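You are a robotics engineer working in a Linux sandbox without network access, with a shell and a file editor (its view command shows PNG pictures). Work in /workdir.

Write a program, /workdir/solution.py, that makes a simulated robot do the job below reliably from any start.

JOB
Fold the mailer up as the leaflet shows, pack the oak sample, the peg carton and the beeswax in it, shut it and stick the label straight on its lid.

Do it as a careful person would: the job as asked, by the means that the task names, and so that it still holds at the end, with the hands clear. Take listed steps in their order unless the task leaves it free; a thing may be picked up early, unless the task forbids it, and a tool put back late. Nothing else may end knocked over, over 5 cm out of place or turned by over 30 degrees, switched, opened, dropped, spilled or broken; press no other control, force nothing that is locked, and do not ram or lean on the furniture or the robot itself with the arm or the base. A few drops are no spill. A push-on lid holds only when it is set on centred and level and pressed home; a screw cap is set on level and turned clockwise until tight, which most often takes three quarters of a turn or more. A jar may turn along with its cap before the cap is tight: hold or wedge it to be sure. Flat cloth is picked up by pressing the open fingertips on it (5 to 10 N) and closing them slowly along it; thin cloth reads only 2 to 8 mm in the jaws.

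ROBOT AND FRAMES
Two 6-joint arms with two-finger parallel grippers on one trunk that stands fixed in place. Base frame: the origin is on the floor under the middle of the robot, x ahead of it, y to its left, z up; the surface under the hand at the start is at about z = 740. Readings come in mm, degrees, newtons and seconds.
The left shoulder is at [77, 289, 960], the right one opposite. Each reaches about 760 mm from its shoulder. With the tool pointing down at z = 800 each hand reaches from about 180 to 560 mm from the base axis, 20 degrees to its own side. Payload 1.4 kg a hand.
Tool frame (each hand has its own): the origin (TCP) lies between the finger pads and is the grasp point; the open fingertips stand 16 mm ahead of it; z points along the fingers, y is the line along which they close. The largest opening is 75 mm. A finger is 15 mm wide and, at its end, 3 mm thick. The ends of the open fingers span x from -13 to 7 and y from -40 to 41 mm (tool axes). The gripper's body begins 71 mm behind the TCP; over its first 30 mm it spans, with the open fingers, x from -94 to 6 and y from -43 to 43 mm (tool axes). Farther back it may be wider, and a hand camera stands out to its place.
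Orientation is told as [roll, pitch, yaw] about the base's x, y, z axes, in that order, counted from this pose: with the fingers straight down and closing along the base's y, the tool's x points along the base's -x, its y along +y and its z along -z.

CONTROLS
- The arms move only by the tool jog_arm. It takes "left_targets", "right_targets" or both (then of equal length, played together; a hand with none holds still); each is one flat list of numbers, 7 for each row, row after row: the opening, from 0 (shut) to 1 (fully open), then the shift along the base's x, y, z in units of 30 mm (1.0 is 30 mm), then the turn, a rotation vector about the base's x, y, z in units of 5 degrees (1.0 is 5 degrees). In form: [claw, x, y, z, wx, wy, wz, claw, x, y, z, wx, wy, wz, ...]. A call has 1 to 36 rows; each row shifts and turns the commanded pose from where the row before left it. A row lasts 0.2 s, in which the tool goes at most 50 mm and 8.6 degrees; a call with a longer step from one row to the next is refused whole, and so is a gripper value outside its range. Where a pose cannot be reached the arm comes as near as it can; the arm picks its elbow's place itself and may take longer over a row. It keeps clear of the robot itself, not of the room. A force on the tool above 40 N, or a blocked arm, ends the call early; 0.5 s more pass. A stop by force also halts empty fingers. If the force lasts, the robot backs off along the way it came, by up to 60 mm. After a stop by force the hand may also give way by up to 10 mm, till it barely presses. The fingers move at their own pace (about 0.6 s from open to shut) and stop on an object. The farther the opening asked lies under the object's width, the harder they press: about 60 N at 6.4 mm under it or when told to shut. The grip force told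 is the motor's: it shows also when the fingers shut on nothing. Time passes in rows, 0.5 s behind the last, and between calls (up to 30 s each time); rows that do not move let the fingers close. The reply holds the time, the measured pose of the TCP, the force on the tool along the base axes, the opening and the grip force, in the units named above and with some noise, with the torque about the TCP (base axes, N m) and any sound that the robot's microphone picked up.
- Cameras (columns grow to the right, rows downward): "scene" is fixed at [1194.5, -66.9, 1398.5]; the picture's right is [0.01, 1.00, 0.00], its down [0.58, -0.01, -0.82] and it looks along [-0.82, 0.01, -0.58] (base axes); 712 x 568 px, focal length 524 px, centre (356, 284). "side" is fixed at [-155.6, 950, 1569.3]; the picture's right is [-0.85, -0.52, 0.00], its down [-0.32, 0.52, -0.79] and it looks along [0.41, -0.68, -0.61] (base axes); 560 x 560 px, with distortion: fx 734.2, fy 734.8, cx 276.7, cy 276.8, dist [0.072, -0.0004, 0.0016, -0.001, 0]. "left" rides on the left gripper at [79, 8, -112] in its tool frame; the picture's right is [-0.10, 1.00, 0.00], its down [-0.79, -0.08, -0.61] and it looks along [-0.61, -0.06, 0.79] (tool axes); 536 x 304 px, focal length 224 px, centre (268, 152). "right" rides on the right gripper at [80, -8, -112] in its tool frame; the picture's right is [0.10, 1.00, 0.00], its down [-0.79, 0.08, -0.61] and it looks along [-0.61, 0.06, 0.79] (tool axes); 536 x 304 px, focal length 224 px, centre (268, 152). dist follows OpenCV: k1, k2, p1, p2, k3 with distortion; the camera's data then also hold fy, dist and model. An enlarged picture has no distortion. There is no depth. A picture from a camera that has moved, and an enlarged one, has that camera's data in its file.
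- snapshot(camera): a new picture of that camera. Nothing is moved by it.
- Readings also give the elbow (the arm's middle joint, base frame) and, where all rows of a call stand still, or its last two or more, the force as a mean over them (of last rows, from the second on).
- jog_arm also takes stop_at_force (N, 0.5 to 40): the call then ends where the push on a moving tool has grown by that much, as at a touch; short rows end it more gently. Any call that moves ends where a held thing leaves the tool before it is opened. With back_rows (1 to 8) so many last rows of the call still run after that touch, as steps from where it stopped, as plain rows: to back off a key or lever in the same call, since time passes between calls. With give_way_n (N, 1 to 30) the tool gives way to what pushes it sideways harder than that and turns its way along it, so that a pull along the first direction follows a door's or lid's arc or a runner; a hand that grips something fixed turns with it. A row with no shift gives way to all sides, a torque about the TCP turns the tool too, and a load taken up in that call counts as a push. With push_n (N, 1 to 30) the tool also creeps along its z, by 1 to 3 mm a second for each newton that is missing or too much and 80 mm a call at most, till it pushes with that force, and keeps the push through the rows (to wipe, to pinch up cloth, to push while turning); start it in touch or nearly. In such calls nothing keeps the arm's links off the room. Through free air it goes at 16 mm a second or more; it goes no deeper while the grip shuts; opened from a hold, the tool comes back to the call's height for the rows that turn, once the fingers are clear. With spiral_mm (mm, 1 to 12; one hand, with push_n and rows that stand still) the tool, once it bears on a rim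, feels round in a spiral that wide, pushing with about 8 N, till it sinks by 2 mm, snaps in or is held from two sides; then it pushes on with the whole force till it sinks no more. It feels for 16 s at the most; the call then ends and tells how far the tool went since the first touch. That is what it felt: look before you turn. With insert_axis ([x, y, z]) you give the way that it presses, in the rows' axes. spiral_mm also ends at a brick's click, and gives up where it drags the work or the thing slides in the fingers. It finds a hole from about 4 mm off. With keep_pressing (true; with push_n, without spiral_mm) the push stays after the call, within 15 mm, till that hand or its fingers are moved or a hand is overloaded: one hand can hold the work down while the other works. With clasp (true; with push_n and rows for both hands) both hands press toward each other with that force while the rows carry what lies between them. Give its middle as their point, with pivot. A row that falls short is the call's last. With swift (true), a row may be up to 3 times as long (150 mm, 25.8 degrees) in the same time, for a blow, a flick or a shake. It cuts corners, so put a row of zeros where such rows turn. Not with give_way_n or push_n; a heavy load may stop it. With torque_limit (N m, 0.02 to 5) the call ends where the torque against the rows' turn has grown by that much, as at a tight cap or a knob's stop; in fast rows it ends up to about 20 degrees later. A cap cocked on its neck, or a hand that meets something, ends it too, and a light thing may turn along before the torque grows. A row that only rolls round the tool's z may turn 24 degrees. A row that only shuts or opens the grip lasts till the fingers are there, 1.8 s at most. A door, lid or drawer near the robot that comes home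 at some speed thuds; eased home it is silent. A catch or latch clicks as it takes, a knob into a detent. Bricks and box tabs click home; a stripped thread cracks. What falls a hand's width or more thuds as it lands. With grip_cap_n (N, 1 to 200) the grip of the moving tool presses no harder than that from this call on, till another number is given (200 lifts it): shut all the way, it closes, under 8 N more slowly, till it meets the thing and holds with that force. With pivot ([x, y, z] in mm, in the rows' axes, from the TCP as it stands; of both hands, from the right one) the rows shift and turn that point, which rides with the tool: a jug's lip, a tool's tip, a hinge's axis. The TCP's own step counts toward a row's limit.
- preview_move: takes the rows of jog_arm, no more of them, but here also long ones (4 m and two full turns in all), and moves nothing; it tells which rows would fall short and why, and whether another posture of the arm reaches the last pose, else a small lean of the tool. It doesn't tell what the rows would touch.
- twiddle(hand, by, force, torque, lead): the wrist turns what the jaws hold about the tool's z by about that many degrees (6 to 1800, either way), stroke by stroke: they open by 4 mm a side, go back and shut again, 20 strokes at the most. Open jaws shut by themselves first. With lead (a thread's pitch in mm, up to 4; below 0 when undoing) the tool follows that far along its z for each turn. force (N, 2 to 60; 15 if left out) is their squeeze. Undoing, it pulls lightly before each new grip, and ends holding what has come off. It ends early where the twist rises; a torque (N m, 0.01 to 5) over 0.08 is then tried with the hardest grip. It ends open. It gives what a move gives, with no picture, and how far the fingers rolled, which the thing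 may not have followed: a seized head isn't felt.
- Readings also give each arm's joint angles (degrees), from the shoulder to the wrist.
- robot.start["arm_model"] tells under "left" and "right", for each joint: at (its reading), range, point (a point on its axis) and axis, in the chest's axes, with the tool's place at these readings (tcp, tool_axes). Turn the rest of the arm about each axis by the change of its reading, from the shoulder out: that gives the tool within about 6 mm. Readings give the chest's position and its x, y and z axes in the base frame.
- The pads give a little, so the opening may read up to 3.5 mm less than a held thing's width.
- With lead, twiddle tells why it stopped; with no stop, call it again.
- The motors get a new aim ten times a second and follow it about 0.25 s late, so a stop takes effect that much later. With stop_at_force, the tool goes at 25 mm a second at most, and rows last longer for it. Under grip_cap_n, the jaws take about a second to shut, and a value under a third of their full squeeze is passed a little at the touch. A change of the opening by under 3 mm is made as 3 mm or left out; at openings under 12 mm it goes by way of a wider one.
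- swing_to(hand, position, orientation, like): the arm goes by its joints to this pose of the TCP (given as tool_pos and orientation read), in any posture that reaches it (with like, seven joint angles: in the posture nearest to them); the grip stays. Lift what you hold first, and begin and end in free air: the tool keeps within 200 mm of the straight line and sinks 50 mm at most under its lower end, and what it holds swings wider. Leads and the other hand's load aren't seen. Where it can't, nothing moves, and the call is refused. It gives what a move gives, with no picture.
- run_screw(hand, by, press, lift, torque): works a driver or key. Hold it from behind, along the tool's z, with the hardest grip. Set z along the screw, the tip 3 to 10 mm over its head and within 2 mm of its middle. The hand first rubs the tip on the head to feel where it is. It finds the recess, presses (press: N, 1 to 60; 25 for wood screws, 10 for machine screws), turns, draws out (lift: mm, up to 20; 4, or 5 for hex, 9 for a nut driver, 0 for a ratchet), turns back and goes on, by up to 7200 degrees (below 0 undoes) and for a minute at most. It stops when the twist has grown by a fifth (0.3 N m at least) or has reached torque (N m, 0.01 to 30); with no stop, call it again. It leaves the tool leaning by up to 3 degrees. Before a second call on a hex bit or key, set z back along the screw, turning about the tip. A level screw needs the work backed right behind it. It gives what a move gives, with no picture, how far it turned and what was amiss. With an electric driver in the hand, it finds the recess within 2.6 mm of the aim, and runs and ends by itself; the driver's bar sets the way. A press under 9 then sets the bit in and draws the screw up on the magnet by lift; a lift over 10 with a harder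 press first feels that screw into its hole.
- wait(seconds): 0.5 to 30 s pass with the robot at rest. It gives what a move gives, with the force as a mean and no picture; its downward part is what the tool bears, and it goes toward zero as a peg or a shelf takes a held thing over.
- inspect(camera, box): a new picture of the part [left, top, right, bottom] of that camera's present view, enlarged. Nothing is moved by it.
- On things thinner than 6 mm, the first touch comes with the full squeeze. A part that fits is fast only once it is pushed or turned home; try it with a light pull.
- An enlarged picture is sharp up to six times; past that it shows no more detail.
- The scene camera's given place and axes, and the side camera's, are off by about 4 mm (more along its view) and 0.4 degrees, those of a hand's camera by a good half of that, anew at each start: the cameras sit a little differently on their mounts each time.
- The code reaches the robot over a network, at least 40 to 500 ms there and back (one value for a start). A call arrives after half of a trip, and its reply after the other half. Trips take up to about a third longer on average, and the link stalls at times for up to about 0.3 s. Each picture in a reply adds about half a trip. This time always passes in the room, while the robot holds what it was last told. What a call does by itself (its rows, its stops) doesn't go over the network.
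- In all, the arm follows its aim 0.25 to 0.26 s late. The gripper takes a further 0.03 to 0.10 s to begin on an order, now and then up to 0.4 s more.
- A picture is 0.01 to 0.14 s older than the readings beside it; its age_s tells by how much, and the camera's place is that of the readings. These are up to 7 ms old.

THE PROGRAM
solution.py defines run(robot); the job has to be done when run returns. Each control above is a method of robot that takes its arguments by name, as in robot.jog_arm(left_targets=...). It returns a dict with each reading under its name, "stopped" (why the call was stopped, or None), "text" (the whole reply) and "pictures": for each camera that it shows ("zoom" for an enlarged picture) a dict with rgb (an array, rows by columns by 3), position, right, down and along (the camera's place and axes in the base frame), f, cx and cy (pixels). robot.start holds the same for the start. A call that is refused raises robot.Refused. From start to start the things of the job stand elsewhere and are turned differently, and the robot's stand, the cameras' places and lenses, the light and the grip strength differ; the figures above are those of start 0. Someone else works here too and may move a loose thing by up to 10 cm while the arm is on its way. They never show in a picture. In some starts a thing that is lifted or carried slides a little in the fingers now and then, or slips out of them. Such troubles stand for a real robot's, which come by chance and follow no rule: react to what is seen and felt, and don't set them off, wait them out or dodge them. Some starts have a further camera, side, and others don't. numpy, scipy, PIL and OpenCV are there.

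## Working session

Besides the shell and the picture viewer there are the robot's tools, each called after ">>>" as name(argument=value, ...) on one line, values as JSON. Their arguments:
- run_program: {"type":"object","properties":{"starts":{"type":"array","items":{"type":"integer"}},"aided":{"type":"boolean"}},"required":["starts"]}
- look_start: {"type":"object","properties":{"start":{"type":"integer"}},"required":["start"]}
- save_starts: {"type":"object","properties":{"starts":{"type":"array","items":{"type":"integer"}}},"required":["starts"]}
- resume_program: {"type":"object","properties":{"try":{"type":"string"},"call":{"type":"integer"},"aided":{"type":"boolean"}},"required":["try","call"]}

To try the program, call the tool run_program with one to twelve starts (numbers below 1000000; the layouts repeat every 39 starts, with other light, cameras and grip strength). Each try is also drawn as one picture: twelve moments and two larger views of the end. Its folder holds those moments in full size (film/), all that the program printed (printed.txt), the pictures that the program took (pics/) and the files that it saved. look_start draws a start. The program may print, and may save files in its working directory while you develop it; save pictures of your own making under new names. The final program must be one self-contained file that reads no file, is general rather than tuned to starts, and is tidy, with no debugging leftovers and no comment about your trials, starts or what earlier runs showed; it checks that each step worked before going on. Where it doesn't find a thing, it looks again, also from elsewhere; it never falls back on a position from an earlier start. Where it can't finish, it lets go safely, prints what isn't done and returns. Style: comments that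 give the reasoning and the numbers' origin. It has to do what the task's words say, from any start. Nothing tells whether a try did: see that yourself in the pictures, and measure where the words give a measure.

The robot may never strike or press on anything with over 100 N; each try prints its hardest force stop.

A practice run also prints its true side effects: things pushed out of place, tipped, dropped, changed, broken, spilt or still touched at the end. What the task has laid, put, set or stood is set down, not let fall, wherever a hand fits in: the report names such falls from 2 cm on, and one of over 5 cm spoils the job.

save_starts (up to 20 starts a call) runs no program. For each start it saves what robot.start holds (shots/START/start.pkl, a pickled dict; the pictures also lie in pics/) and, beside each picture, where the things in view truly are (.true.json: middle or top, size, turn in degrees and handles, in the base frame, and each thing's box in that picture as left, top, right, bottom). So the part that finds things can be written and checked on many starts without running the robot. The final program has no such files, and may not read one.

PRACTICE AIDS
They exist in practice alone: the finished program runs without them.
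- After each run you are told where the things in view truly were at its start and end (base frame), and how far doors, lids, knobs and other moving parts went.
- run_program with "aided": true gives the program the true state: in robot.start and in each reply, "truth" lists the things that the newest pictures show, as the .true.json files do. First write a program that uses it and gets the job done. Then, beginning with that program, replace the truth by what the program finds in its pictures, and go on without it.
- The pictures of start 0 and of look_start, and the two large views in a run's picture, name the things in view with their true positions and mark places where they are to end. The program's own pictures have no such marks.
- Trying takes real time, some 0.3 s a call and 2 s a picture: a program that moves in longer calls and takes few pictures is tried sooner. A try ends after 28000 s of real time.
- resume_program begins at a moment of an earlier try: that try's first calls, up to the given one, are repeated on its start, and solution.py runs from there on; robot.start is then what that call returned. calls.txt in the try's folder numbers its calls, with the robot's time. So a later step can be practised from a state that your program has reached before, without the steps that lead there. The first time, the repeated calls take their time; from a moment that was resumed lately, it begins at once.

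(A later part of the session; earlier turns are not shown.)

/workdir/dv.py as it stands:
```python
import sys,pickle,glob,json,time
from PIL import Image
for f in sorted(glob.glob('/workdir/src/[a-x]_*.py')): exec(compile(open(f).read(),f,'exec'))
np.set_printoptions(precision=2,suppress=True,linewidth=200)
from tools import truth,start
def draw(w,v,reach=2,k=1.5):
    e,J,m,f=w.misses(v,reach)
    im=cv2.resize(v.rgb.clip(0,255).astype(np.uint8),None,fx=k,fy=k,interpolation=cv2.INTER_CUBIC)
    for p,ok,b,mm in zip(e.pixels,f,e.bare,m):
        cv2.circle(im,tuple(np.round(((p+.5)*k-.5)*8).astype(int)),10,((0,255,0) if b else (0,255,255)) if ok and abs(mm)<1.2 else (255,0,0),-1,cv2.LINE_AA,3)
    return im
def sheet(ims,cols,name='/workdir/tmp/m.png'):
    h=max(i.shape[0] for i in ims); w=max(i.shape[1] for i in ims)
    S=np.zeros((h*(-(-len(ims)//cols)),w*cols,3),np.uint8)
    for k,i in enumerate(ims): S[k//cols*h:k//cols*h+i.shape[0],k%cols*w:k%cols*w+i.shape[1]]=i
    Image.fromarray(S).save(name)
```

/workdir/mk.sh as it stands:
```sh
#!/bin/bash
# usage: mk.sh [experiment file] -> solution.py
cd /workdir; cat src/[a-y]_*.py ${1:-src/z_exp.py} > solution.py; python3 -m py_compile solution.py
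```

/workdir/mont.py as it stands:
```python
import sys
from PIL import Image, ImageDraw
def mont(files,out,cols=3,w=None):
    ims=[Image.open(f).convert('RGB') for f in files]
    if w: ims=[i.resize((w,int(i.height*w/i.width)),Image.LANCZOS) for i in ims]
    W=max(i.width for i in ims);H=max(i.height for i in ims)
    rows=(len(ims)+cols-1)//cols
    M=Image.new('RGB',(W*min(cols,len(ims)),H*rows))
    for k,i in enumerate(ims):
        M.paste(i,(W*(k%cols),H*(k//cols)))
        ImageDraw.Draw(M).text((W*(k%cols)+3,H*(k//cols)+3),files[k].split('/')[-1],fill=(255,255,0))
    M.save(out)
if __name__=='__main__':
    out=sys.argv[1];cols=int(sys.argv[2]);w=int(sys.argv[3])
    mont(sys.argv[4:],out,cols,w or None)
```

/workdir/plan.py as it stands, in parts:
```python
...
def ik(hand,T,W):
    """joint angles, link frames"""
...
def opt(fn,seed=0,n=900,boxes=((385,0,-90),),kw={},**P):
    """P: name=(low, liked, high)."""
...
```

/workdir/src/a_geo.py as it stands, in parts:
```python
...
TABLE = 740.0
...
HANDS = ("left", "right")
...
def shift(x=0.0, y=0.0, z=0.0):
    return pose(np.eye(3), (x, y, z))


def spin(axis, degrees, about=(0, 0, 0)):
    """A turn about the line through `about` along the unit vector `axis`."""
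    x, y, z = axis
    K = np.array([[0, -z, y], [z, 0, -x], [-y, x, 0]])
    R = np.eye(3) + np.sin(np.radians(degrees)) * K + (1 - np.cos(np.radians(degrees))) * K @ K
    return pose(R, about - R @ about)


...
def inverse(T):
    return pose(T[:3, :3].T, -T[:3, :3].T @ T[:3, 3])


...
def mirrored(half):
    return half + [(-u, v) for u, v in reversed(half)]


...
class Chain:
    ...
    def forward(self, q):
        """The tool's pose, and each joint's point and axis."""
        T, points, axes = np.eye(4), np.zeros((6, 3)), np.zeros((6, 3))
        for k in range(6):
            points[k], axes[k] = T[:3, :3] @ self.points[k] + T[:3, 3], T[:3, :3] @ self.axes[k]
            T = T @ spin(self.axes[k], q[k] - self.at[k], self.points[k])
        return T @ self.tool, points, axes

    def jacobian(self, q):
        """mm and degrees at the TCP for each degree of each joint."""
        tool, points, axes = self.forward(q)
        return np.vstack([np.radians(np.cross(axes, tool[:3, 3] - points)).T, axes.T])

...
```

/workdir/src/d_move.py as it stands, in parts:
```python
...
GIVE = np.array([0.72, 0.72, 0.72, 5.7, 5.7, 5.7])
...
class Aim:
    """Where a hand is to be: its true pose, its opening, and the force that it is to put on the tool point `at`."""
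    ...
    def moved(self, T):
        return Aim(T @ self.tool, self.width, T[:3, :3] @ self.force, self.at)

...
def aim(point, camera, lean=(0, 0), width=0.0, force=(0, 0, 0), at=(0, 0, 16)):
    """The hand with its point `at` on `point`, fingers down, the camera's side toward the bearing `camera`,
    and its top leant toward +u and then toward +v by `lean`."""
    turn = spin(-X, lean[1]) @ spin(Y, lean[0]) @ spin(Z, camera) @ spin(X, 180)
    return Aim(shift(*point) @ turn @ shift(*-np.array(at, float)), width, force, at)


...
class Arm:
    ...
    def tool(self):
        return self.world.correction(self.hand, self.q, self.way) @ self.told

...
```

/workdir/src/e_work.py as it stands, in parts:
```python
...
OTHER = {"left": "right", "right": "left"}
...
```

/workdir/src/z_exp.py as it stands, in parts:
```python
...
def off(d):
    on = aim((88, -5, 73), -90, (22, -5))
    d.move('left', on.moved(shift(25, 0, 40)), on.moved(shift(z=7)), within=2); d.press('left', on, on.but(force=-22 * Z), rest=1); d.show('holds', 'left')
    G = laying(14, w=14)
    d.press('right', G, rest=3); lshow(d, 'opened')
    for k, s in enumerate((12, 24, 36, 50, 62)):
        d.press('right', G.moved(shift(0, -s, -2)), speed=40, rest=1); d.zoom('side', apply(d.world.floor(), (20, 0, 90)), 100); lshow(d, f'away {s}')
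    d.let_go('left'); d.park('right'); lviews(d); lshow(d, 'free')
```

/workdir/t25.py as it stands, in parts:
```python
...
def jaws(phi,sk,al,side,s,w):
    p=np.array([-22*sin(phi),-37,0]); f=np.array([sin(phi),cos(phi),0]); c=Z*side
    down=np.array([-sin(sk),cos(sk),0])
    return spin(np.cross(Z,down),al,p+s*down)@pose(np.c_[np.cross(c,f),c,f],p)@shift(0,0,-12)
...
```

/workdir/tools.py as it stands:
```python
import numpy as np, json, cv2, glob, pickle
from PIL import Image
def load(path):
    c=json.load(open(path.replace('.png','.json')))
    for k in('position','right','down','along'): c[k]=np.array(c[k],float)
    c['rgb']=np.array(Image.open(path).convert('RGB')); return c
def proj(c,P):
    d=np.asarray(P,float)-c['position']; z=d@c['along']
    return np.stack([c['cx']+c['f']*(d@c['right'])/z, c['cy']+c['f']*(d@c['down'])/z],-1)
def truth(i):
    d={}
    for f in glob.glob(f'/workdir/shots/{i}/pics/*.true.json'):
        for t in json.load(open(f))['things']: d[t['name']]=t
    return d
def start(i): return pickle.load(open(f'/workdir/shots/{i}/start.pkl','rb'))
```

View /workdir/tmp/m.png

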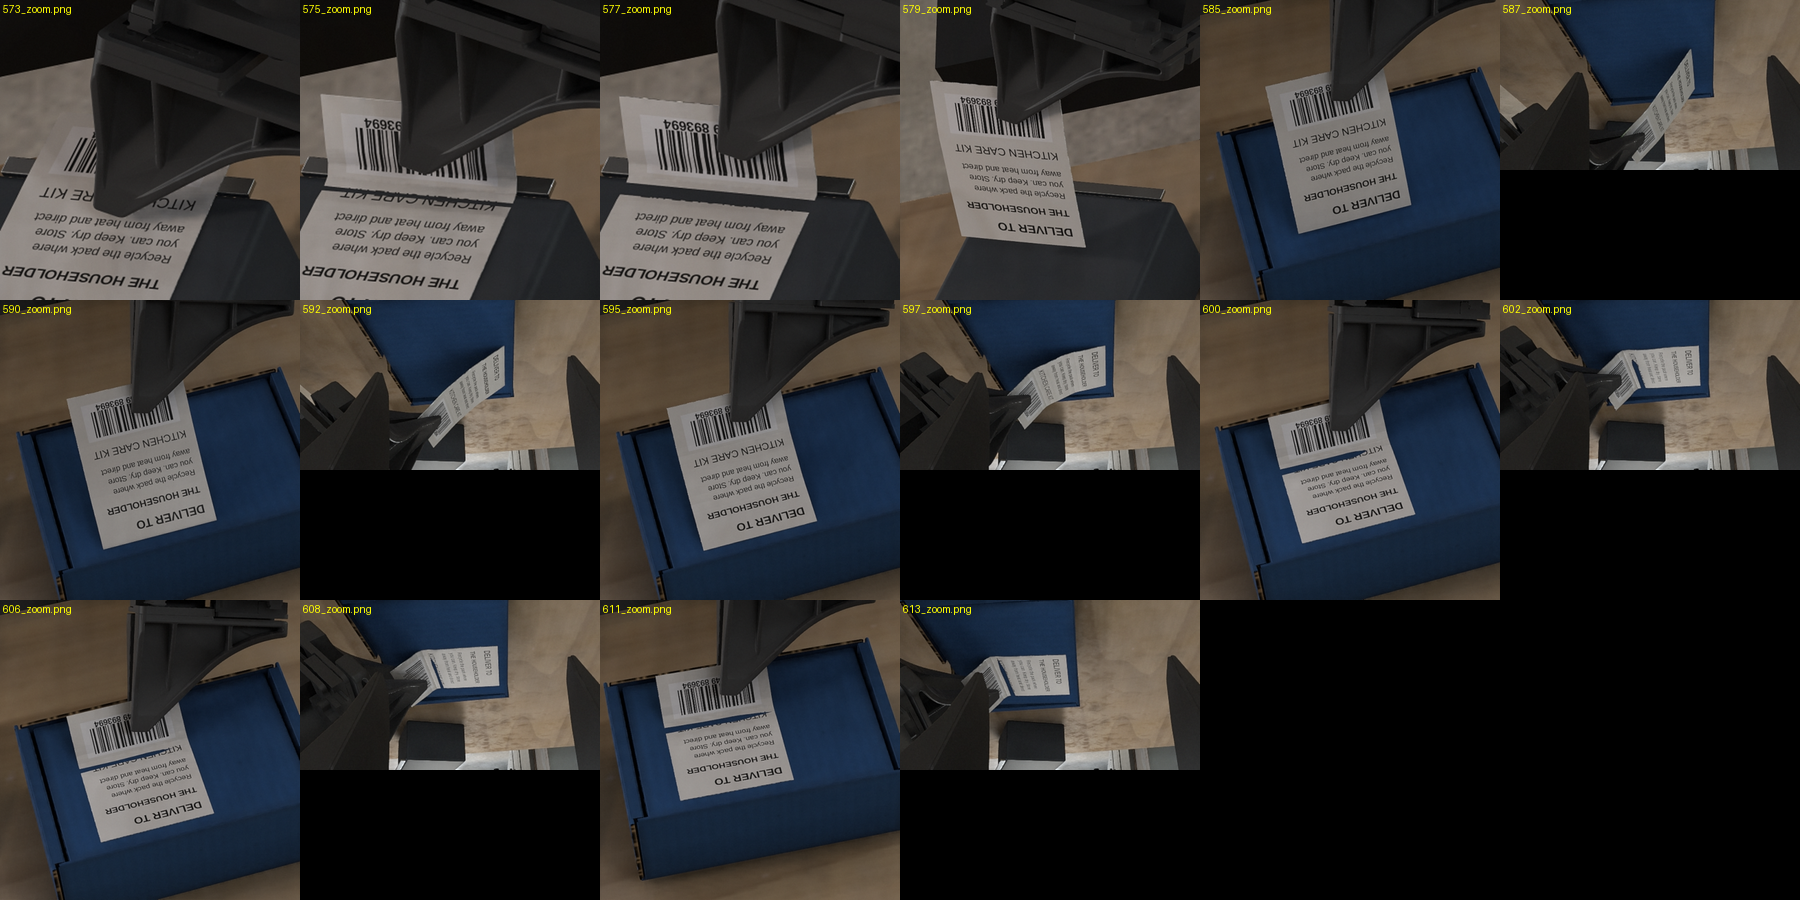

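```bash
cd /workdir; cat > t26.py <<'E'
from t25 import *
shut={**{f'{h} {c}':90 for h in HANDS for c in ('front ear','back ear','outer','top','inner','wing')},'front':90,'back':90,'lid':91,'tuck':89}
def case(h,phi,al,side,flip):
    F=shift(20.5,0,72)@spin(Z,flip); R=[Aim(F@shift(0,-s,0)@jaws(phi,0,al,side,14,0),14) for s in (0,40)]
    def fn(u,v,cam,l1,l2):
        a=aim((u,v,72),cam,(l1,l2),0,(0,0,-20)); a=a.mirrored() if h=='right' else a
        return [({h:r,OTHER[h]:a},shut) for r in R]
    print(h,phi,al,side,flip); opt(fn,n=400,boxes=((392,-20,-90),(392,35,-90)),kw=dict(free=30),u=(0,88,90),v=(-40,0,45),cam=(-170,-90,60),l1=(0,15,45),l2=(-35,-5,15))
case('right',15,45,-1,0); case('right',0,55,-1,0); case('right',-45,45,-1,0); case('right',60,55,1,180); case('left',45,45,1,0)
E
python3 t26.py
```

```text
right 15 45 -1 0
cost 0.06 u=89 v=27 cam=-133 l1=19 l2=7
   (392, -20, -90) r bar 28 (1.0) #1 w4; gap 43 (1.2) #0 palm-palm
   (392, 35, -90) r bar 34 (1.2) #1 w4; gap 43 (1.2) #0 palm-palm
right 0 55 -1 0
cost 0.02 u=89 v=22 cam=-83 l1=21 l2=1
   (392, -20, -90) gap 43 (1.2) #0 finger-finger
   (392, 35, -90) gap 43 (1.2) #0 finger-finger
right -45 45 -1 0
cost 1.16 u=88 v=0 cam=-90 l1=15 l2=-5
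   (392, -20, -90) r bar 2 (0.1) #1 w4; r joint 9 (1.2) #1 j3=166
   (392, 35, -90) r bar 7 (0.3) #1 w4
right 60 55 1 180
cost 0.00 u=88 v=0 cam=-90 l1=15 l2=-5
   (392, -20, -90) clear
   (392, 35, -90) clear
left 45 45 1 0
cost 1.27 u=88 v=0 cam=-90 l1=15 l2=-5
   (392, -20, -90) l bar 6 (0.2) #1 w4
   (392, 35, -90) l bar 1 (0.0) #1 w4
```

```bash
cd /workdir; sed -i 's/on = aim((88, -5, 73), -90, (22, -5))/on = aim((89, 27, 73), -133, (22, 5))/' src/z_exp.py; ./mk.sh; FROM=shut V=37 python3 fake.py 37 | tail -n +8
```

```text
   34 ['l card -1 (-0.1) #19 palm[-62. -43. -62.] left wing'] < 35 t=35 holds
   35 ['gap 0 (0.0) #5 palm-palm'] < 35 t=35 holds
   36 ['gap 1 (0.0) #0 palm-palm'] < 36 t=37 opened
   37 ['gap 2 (0.1) #0 palm-palm'] < 38 t=38 away 12
   39 ['gap 3 (0.1) #0 palm-finger'] < 40 t=40 away 24
   41 ['gap 10 (0.3) #0 palm-finger'] < 42 t=41 away 36
   43 ['gap 20 (0.6) #0 palm-finger'] < 44 t=42 away 50
   48 ['l card -1 (-0.2) #1 finger[-71.   0. -37.] left wing'] < 53 t=52 free
```

```bash
cd /workdir; cat >> plan.py <<'E'
def commanded(h,a,B):
    """the pose that is commanded to press with the aim's force (mailer frame)"""
    a=a.moved(B); q=ik(h,a.tool[None],np.zeros(1))[0][0]; w=np.r_[a.force,np.cross(a.tool[:3,:3]@a.at,a.force)*np.radians(1)]
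    load=GIVE*(w@CH[h].jacobian(q))/np.radians(1)/1000
    return Aim(inverse(B)@CH[h].forward(q+load)[0]@inverse(CH[h].forward(q)[0])@a.tool,a.width)
E
cat > t26.py <<'E'
from t25 import *
from plan import commanded
shut={**{f'{h} {c}':90 for h in HANDS for c in ('front ear','back ear','outer','top','inner','wing')},'front':90,'back':90,'lid':91,'tuck':89}
B0=shift(392,5,TABLE)@spin(Z,-90)
def case(h,phi,al,side,flip,F_=14):
    F=shift(20.5,0,72)@spin(Z,flip); R=[Aim(F@shift(0,-s,0)@jaws(phi,0,al,side,14,0),14) for s in (0,40)]
    def fn(u,v,cam,l1,l2):
        a=aim((u,v,72),cam,(l1,l2),0,(0,0,-F_)); a=a.mirrored() if h=='right' else a
        return [({h:R[0],OTHER[h]:a},shut),({h:R[0],OTHER[h]:commanded(OTHER[h],a,B0)},shut)]
    print(h,phi,al,side,flip); opt(fn,n=400,boxes=((392,-20,-90),(392,35,-90)),kw=dict(free=300),u=(0,88,90),v=(-40,0,45),cam=(-170,-90,60),l1=(0,15,45),l2=(-35,-5,15))
plan.card=lambda P,f:(np.full(len(P),99.),np.zeros(len(P),int))
_m=plan.margins
plan.margins=lambda s,b,**k:{k:v for k,v in _m(s,b).items() if 'table' not in k}
case('right',15,45,-1,0); case('right',0,55,-1,0); case('right',-45,45,-1,0); case('right',60,55,1,180); case('left',45,45,1,0)
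E
python3 t26.py
```

```text
Traceback (most recent call last):
  File "/workdir/t26.py", line 11, in <module>
    plan.card=lambda P,f:(np.full(len(P),99.),np.zeros(len(P),int))
    ^^^^
NameError: name 'plan' is not defined
```

```bash
cd /workdir; sed -i '1a import plan' t26.py; python3 t26.py
```

```text
right 15 45 -1 0
cost 0.03 u=90 v=28 cam=-59 l1=21 l2=9
   (392, -20, -90) gap 43 (1.2) #0 finger-finger
   (392, 35, -90) gap 43 (1.2) #0 finger-finger
right 0 55 -1 0
cost 0.02 u=90 v=19 cam=-84 l1=21 l2=3
   (392, -20, -90) gap 43 (1.2) #0 finger-finger
   (392, 35, -90) gap 43 (1.2) #0 finger-finger
right -45 45 -1 0
cost 0.00 u=88 v=0 cam=-90 l1=15 l2=-5
   (392, -20, -90) clear
   (392, 35, -90) clear
right 60 55 1 180
cost 0.00 u=88 v=0 cam=-90 l1=15 l2=-5
   (392, -20, -90) clear
   (392, 35, -90) clear
left 45 45 1 0
cost 0.00 u=88 v=0 cam=-90 l1=15 l2=-5
   (392, -20, -90) clear
   (392, 35, -90) clear
```

```bash
cd /workdir; sed -i 's/on = aim((89, 27, 73), -133, (22, 5))/on = aim((89, 27, 73), -59, (22, 8))/; s/force=-22 \* Z/force=-16 * Z/' src/z_exp.py; ./mk.sh; FROM=shut V=37 python3 fake.py 37 | tail -n +8
```

```text
   34 ['l card -1 (-0.2) #10 finger[-81.   2. -38.] lid'] < 35 t=33 holds
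   48 ['l card -1 (-0.2) #1 finger[-70.   7. -38.] left wing'] < 53 t=48 free
```

>>> resume_program(try="053_start37", call=543, aided=true)

```text
start 37: the program ran to its end; ended at 832 s after 24 calls; force stops 0; side effects: none; picture: runs/055_start37/film.png
truly, at the start (base frame, mm): mailer middle [343.0, -45.0, 741.0], turned -116.0 degrees; oak sample middle [519.0, 358.0, 748.0], turned 151.0 degrees; mailer inside top [346.0, -47.0, 743.0], turned -116.0 degrees; peg carton middle [386.0, 349.0, 748.0], turned -138.0 degrees; beeswax middle [224.0, 333.0, 748.0], turned -176.0 degrees; label middle [269.0, -366.0, 815.0], turned -113.0 degrees; mailer front wall middle [258.0, -5.0, 741.0], turned to 0.0 degrees (shut 90.0, open 0.0); mailer left front ear middle [310.0, 99.0, 741.0], turned to -0.0 degrees (shut 90.0, open 0.0); mailer left inner wall middle [430.0, 138.0, 741.0], turned to 0.0 degrees (shut 90.0, open 0.0); mailer right front ear middle [209.0, -110.0, 741.0], turned to -0.0 degrees (shut 90.0, open 0.0); mailer left wall top middle [414.0, 104.0, 741.0], turned to 0.0 degrees (shut 90.0, open 0.0); mailer right outer wall middle [287.0, -161.0, 741.0], turned to -0.0 degrees (shut 90.0, open 0.0); mailer left outer wall middle [398.0, 70.0, 741.0], turned to -0.0 degrees (shut 90.0, open 0.0); mailer right wall top middle [271.0, -195.0, 741.0], turned to 0.0 degrees (shut 90.0, open 0.0); mailer back wall middle [427.0, -86.0, 741.0], turned to -0.0 degrees (shut 90.0, open 0.0); mailer right back ear middle [375.0, -190.0, 741.0], turned to 0.0 degrees (shut 90.0, open 0.0)
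truly, at the end (base frame, mm): mailer middle [388.0, 9.0, 741.0], turned -89.0 degrees; oak sample middle [519.0, 358.0, 748.0], turned 151.0 degrees; peg carton middle [386.0, 349.0, 748.0], turned -138.0 degrees; beeswax middle [224.0, 333.0, 748.0], turned -176.0 degrees; label middle [387.0, -14.0, 810.0], turned -89.0 degrees; mailer left wall top middle [386.0, 99.0, 811.0], turned to 86.5 degrees (shut 90.0, open 0.0); mailer right wall top middle [389.0, -81.0, 810.0], turned to 93.0 degrees (shut 90.0, open 0.0); mailer left outer wall middle [386.0, 102.0, 776.0], turned to 89.6 degrees (shut 90.0, open 0.0); mailer right outer wall middle [389.0, -85.0, 776.0], turned to 89.6 degrees (shut 90.0, open 0.0); mailer left inner wall middle [386.0, 95.0, 777.0], turned to 92.9 degrees (shut 90.0, open 0.0); mailer left lid wing middle [387.0, 89.0, 783.0], turned to 93.5 degrees (shut 90.0, open 0.0); mailer right inner wall middle [389.0, -78.0, 776.0], turned to 86.4 degrees (shut 90.0, open 0.0); mailer right lid wing middle [390.0, -72.0, 783.0], turned to 92.6 degrees (shut 90.0, open 0.0); mailer lid middle [388.0, 9.0, 808.0], turned to 91.2 degrees (shut 90.0, open 0.0); label feeder middle [299.0, -379.0, 777.0], turned -113.0 degrees; mailer tuck flap middle [331.0, 8.0, 775.0], turned to 88.4 degrees (shut 90.0, open 0.0)
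truly, parts that move: mailer front wall turns from 90 (shut) to 0 (open) degrees: 0 at the start, 0 to 89.4 on the way, 89.3 at the end; mailer left front ear turns from 90 (shut) to 0 (open) degrees: -0 at the start, -0 to -0 on the way, -0 at the end; mailer left inner wall turns from 90 (shut) to 0 (open) degrees: 0 at the start, 0 to 92.9 on the way, 92.9 at the end; mailer right front ear turns from 90 (shut) to 0 (open) degrees: -0 at the start, -0 to 89.6 on the way, 89.5 at the end; mailer left wall top turns from 90 (shut) to 0 (open) degrees: 0 at the start, 0 to 86.5 on the way, 86.5 at the end; mailer right outer wall turns from 90 (shut) to 0 (open) degrees: -0 at the start, -0 to 89.6 on the way, 89.6 at the end; mailer left outer wall turns from 90 (shut) to 0 (open) degrees: -0 at the start, -0 to 89.7 on the way, 89.6 at the end; mailer right wall top turns from 90 (shut) to 0 (open) degrees: 0 at the start, 0 to 93 on the way, 93 at the end
```

```bash
cd /workdir; rm tmp/m.png; sed -E 's/(M=[^ ]*) .*/\1/' runs/055_start37/log.txt | cut -c1-250; python3 mont.py tmp/m.png 4 400 $(ls runs/055_start37/pics/*zoom.png | tail -8)
```

```text
resumed /workdir/ckpt/37_lay_806.2.pkl 806.2
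548 t=814 holds: l [-90  27  72] err[-1  0 -1] w0.0 g43 F[ 0 -2 19] M=388,9,742,-89,0
549 t=816 opened: r [ 15 -27  87] err[-1  3  8] w14.2 g0 F[0 0 2] M=388,9,742,-89,0
     {'centre': [391.0, -14.0, 820.0], 'size': [76.0, 100.0, 0.0], 'yaw': -89.0, 'tilt': 2, 'foot_top_z': [809.0, 830.0]} True
551 t=818 away 12: r [ 16 -40  83] err[0 2 6] w14.2 g0 F[-2  1 -1] M=388,9,741,-89,0
     {'centre': [388.0, -14.0, 815.0], 'size': [76.0, 100.0, 0.0], 'yaw': -89.0, 'tilt': 5, 'foot_top_z': [810.0, 820.0]} True
553 t=819 away 24: r [ 16 -51  82] err[0 3 4] w14.1 g0 F[-5  3 -1] M=388,9,741,-89,0
     {'centre': [387.0, -14.0, 810.0], 'size': [76.0, 100.0, 0.0], 'yaw': -89.0, 'tilt': 3, 'foot_top_z': [808.0, 812.0]} True
555 t=820 away 36: r [ 15 -59  84] err[-1  7  7] w14.2 g0 F[-4  3 -2] M=388,9,741,-89,0
     {'centre': [387.0, -14.0, 810.0], 'size': [76.0, 100.0, 0.0], 'yaw': -89.0, 'tilt': 3, 'foot_top_z': [808.0, 812.0]} True
557 t=822 away 50: r [ 18 -79  77] err[2 1 0] w14.2 g0 F[-2  1 -2] M=388,9,741,-89,0
     {'centre': [387.0, -14.0, 810.0], 'size': [76.0, 100.0, 0.0], 'yaw': -89.0, 'tilt': 3, 'foot_top_z': [808.0, 812.0]} True
559 t=824 away 62: r [ 16 -93  76] err[ 0 -1 -2] w14.2 g0 F[-6  2 -4] M=388,9,741,-89,0
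     {'centre': [387.0, -14.0, 810.0], 'size': [76.0, 100.0, 0.0], 'yaw': -89.0, 'tilt': 3, 'foot_top_z': [808.0, 812.0]} True
566 t=830 free: r [201  -9 102] err[1 1 2] w75.0 g0 F[ 0 -4 -1] M=388,9,741,-89,0
     {'centre': [387.0, -14.0, 810.0], 'size': [76.0, 100.0, 0.0], 'yaw': -89.0, 'tilt': 3, 'foot_top_z': [808.0, 812.0]} True
== off done at call 567 t=832
```

View /workdir/tmp/m.png

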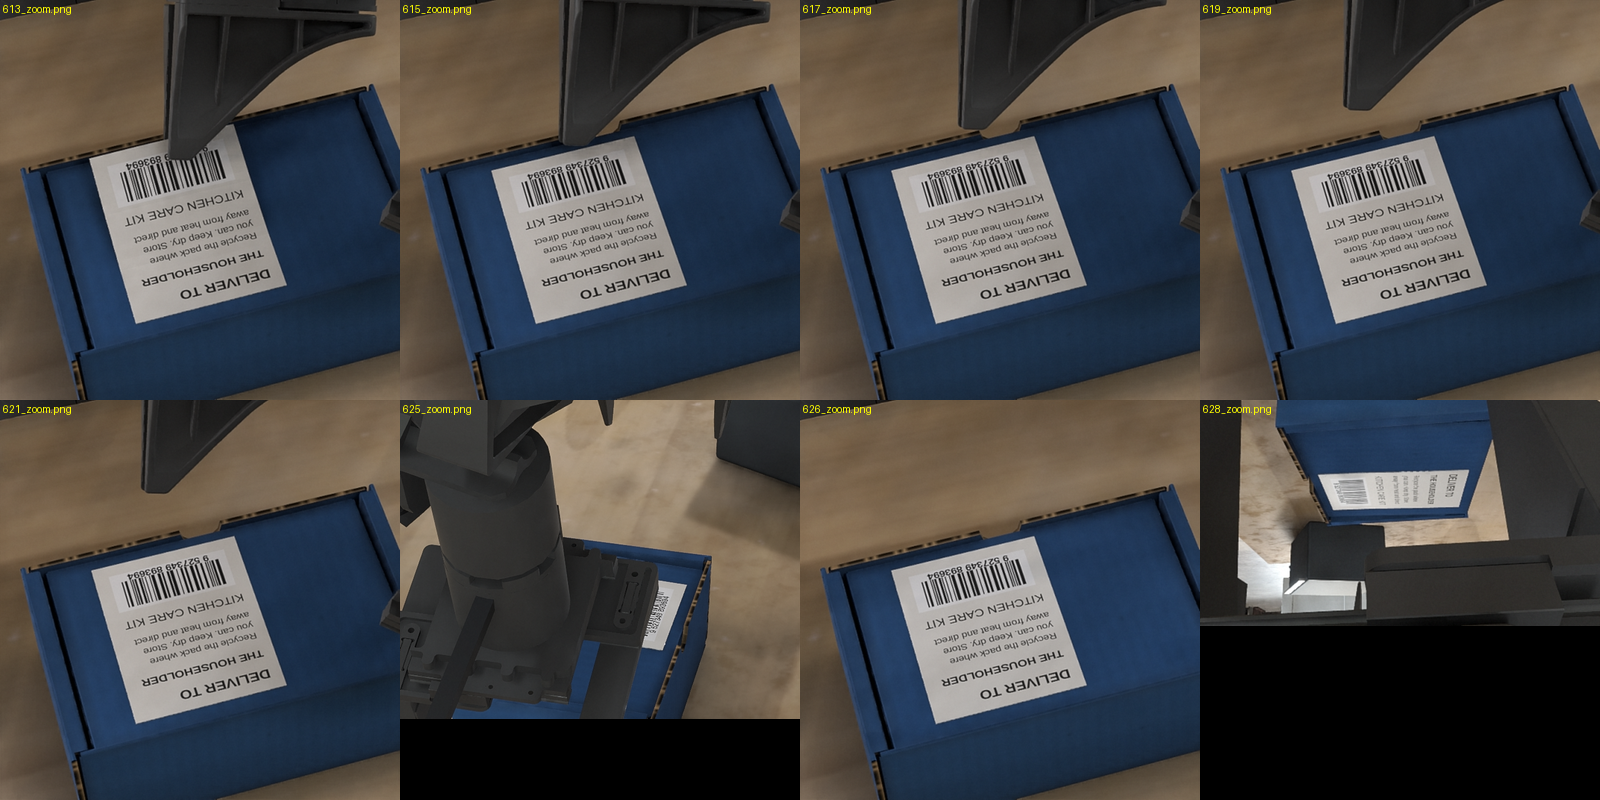

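```bash
cd /workdir
cat body.py; python3 - <<'E'
import numpy as np
np.set_printoptions(precision=0,suppress=True,linewidth=200)
for k in (1,2): print(np.load(f'/workdir/tmp/spheres{k}.npy'))
E
```

```text
"""Point-cloud model of an arm for offline clearance checks."""
from dv import *
from scipy.spatial import ConvexHull, cKDTree
def surf(V,step=7):
    V=np.array(V,float); H=ConvexHull(V); out=[]
    for a,b,c in V[H.simplices]:
        n=int(max(np.linalg.norm(b-a),np.linalg.norm(c-a),np.linalg.norm(b-c))/step)+1
        out+=[a+(b-a)*i/n+(c-a)*j/n for i in range(n+1) for j in range(n+1-i)]
    out=np.array(out); _,k=np.unique(np.round(out/step*1.3),axis=0,return_index=True); return np.vstack([out[k],V[H.vertices]])
def box(x,y,z): return [(a,b,c) for a in x for b in y for c in z]
def cyl(a,b,r):
    a,b=np.array(a,float),np.array(b,float); d=unit(b-a); e=unit(np.cross(d,[.3,.5,.81])); f=np.cross(d,e)
    return [p+r*(cos(t)*e+sin(t)*f) for p in(a,b) for t in range(0,360,30)]
FINGER=np.vstack([surf(box((-8.5,7),(0,4),(16.3,))+box((-33,7),(0,),(-10,))+box((-15,7),(8,),(-10,)),3),
  surf(box((-33,7),(0,),(-10,))+box((-15,7),(8,),(-10,))+[(-56,0,-27),(-98,0,-45),(-98,0,-62),(7,0,-62),(7,28,-62),(-60,28,-62),(-98,10,-62)],5)])
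PALM=np.vstack([surf(box((-94,6),(-43,43),(-62,-101))),surf(cyl((-44,0,-100),(-44,0,-135),33))])
def CAM(s): return np.vstack([surf(box((64,96),(8*s-16,8*s+16),(-98,-130))),surf(box((-15,70),(8*s-12,8*s+12),(-105,-130)))])
CAMS={'left':CAM(1),'right':CAM(-1)}
def hand_points(tool,width,hand):
    f=FINGER+width/2*Y
    return dict(finger=apply(tool,np.vstack([f,f*(1,-1,1)])),palm=apply(tool,PALM),cam=apply(tool,CAMS[hand]))
UC=surf(cyl((0,0,0),(0,0,1),1),.25)
def tube(a,b,r):
    d=b-a; L=np.linalg.norm(d); e=unit(np.cross(d,[.3,.5,.81])); f=np.cross(d/L,e); t=np.linspace(0,1,int(L/12)+2)[:,None,None]; an=np.arange(0,360,20.)[None,:,None]
    side=(a+d*t+r*(cos(an)*e+sin(an)*f)).reshape(-1,3); caps=[(p+k*r*(cos(an)*e+sin(an)*f)).reshape(-1,3) for p in(a,b) for k in(.3,.65)]
    return np.vstack([side]+caps)
def arm_points(ch,q,width,hand):
    T,p,a=ch.forward(q); out=hand_points(T,width,hand); c5=apply(T,(-44,0,-164))
    out['wrist']=np.vstack([tube(c5-a[4]*32,c5+a[4]*98,31),tube(p[3]-a[3]*38,p[3]+a[3]*38,32),tube(p[3],c5,30)])
    out['fore']=tube(p[3],p[2]+(np.cross(a[2],p[3]-p[2]))*-0.1,32)
    return out
def gap(A,B):
    best=(1e9,None,None)
    for k,b in B.items():
        t=cKDTree(b)
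        for j,a in A.items():
            dd=t.query(a,distance_upper_bound=120)[0].min()
            if dd<best[0]: best=(dd,j,k)
    return best
def bar(A):
    return min((np.linalg.norm(np.maximum(np.maximum((-60,-430,800)-p,p-(150,430,865)),0),axis=1).min(),k) for k,p in A.items())
if __name__=='__main__':
    ims=[]
    for i,c in((7,'scene'),(32,'side'),(26,'scene'),(4,'side')):
        s=start(i); v=View(s['pictures'][c]); pts=[]
        for h in HANDS:
            ch=Chain(s,h); pts+=list(arm_points(ch,ch.at,75,h).values()) if h=='left' or c=='scene' else []
        p=v.project(np.vstack(pts)); lo=np.maximum(p.min(0)-20,0).astype(int); hi=(p.max(0)+20).astype(int); k=760/max(hi-lo)
        im=cv2.resize((v.rgb[lo[1]:hi[1],lo[0]:hi[0]]*1.5).clip(0,255).astype(np.uint8),None,fx=k,fy=k,interpolation=cv2.INTER_CUBIC)
        for P in pts:
            cv2.polylines(im,[cv2.convexHull(((v.project(P)-lo+.5)*k).astype(np.int32))],True,(255,255,0),1)
        ims.append(im)
    sheet(ims,2)
[[   0. -120.   41. -120.    2.]
 [   0. -110.    5.  -97.    2.]
 [   0. -104.   -0.  -85.    3.]
 [   0. -100.  -23.  -58.    2.]
 [   0.  -98.   25.  -57.    2.]
 [   0.  -95.   45.  -78.    3.]
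 [   0.  -95.  -44.  -75.    2.]
 [   0.  -88.  -25.  -97.    3.]
 [   0.  -87.   24. -170.    6.]
 [   0.  -75.   45. -142.    5.]
 [   0.  -73.   38.  -45.    3.]
 [   0.  -63.   44.  -72.    2.]
 [   0.  -56.  -37.  -98.    4.]
 [   0.  -54.   37.  -89.    2.]
 [   0.  -42.    1. -155.   27.]
 [   0.  -34.   31.  -70.    2.]
 [   0.  -34.   22.  -68.    3.]
 [   0.  -18.   10.   22.    3.]
 [   0.  -12.   47.  -76.    4.]
 [   0.  -12.   20.  -13.    2.]
 [   0.  -11.  -62.  -92.    3.]
 [   0.   -9.  -20.   29.    4.]
 [   0.   18.   10.   31.    2.]
 [   0.   42.   -6. -126.    5.]
 [   0.   44.    9.  -84.    5.]
 [   0.   76.   -1. -111.    4.]
 [   0.   96.    0. -130.    5.]
 [   0.  104.    2. -109.    4.]
 [   1.  -99.   16.  -50.    2.]
 [   1.  -99.  -13. -107.    2.]
 [   1.  -95.   32.  -63.    2.]
 [   1.  -93.    1.  -43.    2.]
 [   1.  -90.   30.  -49.    2.]
 [   1.  -82.   29.  -73.    2.]
 [   1.  -80.  -45. -113.    2.]
 [   1.  -71.   35.  -62.    2.]
 [   1.  -60.   38.  -61.    2.]
 [   1.  -54.   35.  -55.    3.]
 [   1.  -48.   -1.  -33.    2.]
 [   1.  -43.   18.  -20.    3.]
 [   1.  -23.   10.  -56.    2.]
 [   1.  -22.   30.  -68.    3.]
 [   1.    1.   35.  -64.    3.]
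 [   1.    4.  -52.  -78.    2.]
 [   1.   12.   28.  -46.    3.]
 [   1.   13.    9.  -43.    3.]
 [   1.   15.    7.   13.    3.]
 [   4. -100.  -20.  -15.    2.]
 [   4. -100.  -21.   13.    2.]
 [   4.  -98.   -9.   24.    3.]
 [   4.  -97.   23.  -24.    4.]
 [   4.  -96.    2.  -19.    4.]
 [   4.  -95.    4.    9.    5.]
 [   4.  -93.   17.   26.    4.]
 [   4.  -90.   35.   13.    2.]
 [   4.  -88.    8.  -43.    7.]
 [   4.  -79.   -5.   40.    4.]
 [   4.  -78.   21.    0.    9.]
 [   4.  -74.  -13.   32.    4.]
 [   4.  -71.   38.  -37.    3.]
 [   4.  -64.   13.  -51.    6.]
 [   4.  -57.   23.  -28.    7.]
 [   4.  -47.  -23.  -25.    4.]
 [   4.   -9.  -39.   16.    4.]
 [   4.   40.  -29.  -20.    5.]
 [   4.   51.  -15.   -3.   11.]
 [   4.   61.  -25.   50.    6.]
 [   4.   73.  -27.   -1.    4.]
 [   4.   84.   -1.  -46.    2.]
 [   4.   85.   -9.   45.    5.]
 [   4.   87.  -18.  -24.    6.]
 [   4.   90.  -30.   15.    5.]
 [   4.   94.  -13.   22.    5.]
 [   4.   95.    4.  -29.    2.]
 [   4.   97.  -14.    0.    5.]
 [   4.  101.   14.    2.    4.]
 [   4.  102.   14.   24.    3.]
 [   4.  103.    6.   23.    2.]
 [   5. -241.  -16.   23.   59.]
 [   5. -215.   43.   45.   45.]
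 [   5. -154.   -0.   33.   39.]
 [   5.  -57.    0.   10.   33.]
 [   5.  -12.    0.    3.   41.]
 [   5.   -9.   -4.  -18.   34.]
 [   5.   -6.  -33.    5.   15.]
 [   5.    6.   42.  -20.    8.]
 [   5.   10.   13.    5.   32.]
 [   5.   12.  -13.  -14.   31.]
 [   5.   22.  -46.   17.    4.]
 [   5.   24.  -25.   33.    4.]
 [   5.   45.  -11.  -27.   12.]]
[[   0. -104.    3.  -80.    3.]
 [   0. -100.   23.  -54.    2.]
 [   0. -100.   18.  -94.    2.]
 [   0.  -99.  -18.  -84.    3.]
 [   0.  -94.  -19.  -49.    2.]
 [   0.  -92.  -45.  -86.    3.]
 [   0.  -92.  -41.  -79.    3.]
 [   0.  -88.   25.  -33.    2.]
 [   0.  -87.   32. -106.    3.]
 [   0.  -80.   56. -103.    2.]
 [   0.  -79.  -49.  -77.    2.]
 [   0.  -76.  -34.  -97.    3.]
 [   0.  -54.   46.  -70.    2.]
 [   0.  -42.  -32. -106.    3.]
 [   0.  -41.    0. -153.   24.]
 [   0.  -39.   43.  -82.    3.]
 [   0.  -38.    0. -101.    4.]
 [   0.   -8.   43.  -87.    4.]
 [   0.   -8.   23.   -3.    2.]
 [   0.    4.  -45.  -79.    3.]
 [   0.   15.  -30.  -71.    4.]
 [   0.   46.    6. -113.    5.]
 [   0.   67.   -7. -116.    5.]
 [   0.   84.   12.  -99.    2.]
 [   0.   93.   -2. -103.    3.]
 [   0.   94.    4. -126.    5.]
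 [   0.  109.    5. -113.    2.]
 [   1.  -98.   -6.  -66.    2.]
 [   1.  -97.   20.  -48.    3.]
 [   1.  -94.   21.  -71.    3.]
 [   1.  -91.    7.  -42.    2.]
 [   1.  -89.   37.  -64.    2.]
 [   1.  -79.    2.  -28.    2.]
 [   1.  -77.   32.  -41.    2.]
 [   1.  -71.   37.  -61.    3.]
 [   1.  -43.    3.    8.    2.]
 [   1.  -42.   11.  -40.    2.]
 [   1.  -30.   11.  -10.    3.]
 [   1.  -24.  -44.  -45.    3.]
 [   1.  -21.   33.  -67.    3.]
 [   1.    1.    6.   12.    3.]
 [   1.   13.   33.  -60.    3.]
 [   1.   20.   27.  -50.    2.]
 [   1.   26.   13.   13.    2.]
 [   3.  -23.   20.  -14.   11.]
 [   4. -100.  -10.    5.    2.]
 [   4.  -98.  -16.   10.    4.]
 [   4.  -96.    1.  -30.    5.]
 [   4.  -94.   26.   17.    3.]
 [   4.  -94.   26.  -39.    2.]
 [   4.  -94.    5.   33.    4.]
 [   4.  -91.   40.  -18.    2.]
 [   4.  -89.   24.  -18.    4.]
 [   4.  -84.   18.    8.    7.]
 [   4.  -80.   -3.  -56.    7.]
 [   4.  -79.   12.   26.    3.]
 [   4.  -78.   32.  -70.    4.]
 [   4.  -71.   28.  -43.    4.]
 [   4.  -61.   25.   13.    2.]
 [   4.  -57.   30.  -20.    4.]
 [   4.  -56.   18.   32.    5.]
 [   4.  -50.   55.  -83.    3.]
 [   4.    4.  -46.   22.    2.]
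 [   4.   26.  -43.   -1.    2.]
 [   4.   42.  -30.   21.    6.]
 [   4.   61.  -27.  -25.    6.]
 [   4.   71.  -38.    2.    2.]
 [   4.   75.    1.  -34.    6.]
 [   4.   85.    4.   36.    9.]
 [   4.   89.  -30.   12.    4.]
 [   4.   91.  -24.   35.    5.]
 [   4.   91.  -21.  -16.    5.]
 [   4.   92.  -23.   60.    2.]
 [   4.   93.   -4.  -27.    4.]
 [   4.   95.   26.    7.    6.]
 [   4.   97.  -29.   -5.    3.]
 [   4.  100.   -5.   -9.    3.]
 [   5. -255.  -13.   20.   60.]
 [   5. -213.   52.   50.   40.]
 [   5. -140.    0.   34.   36.]
 [   5. -118.   -4.   27.   29.]
 [   5.  -48.    1.    9.   35.]
 [   5.  -11.   -1.   -6.   41.]
 [   5.   -8.  -64.    9.    2.]
 [   5.   -2.   -6.  -11.   38.]
 [   5.   -1.    9.    5.   37.]
 [   5.    7.   -8.   23.   24.]
 [   5.   16.   45.  -17.    4.]
 [   5.   20.  -46.   -3.    5.]]
```

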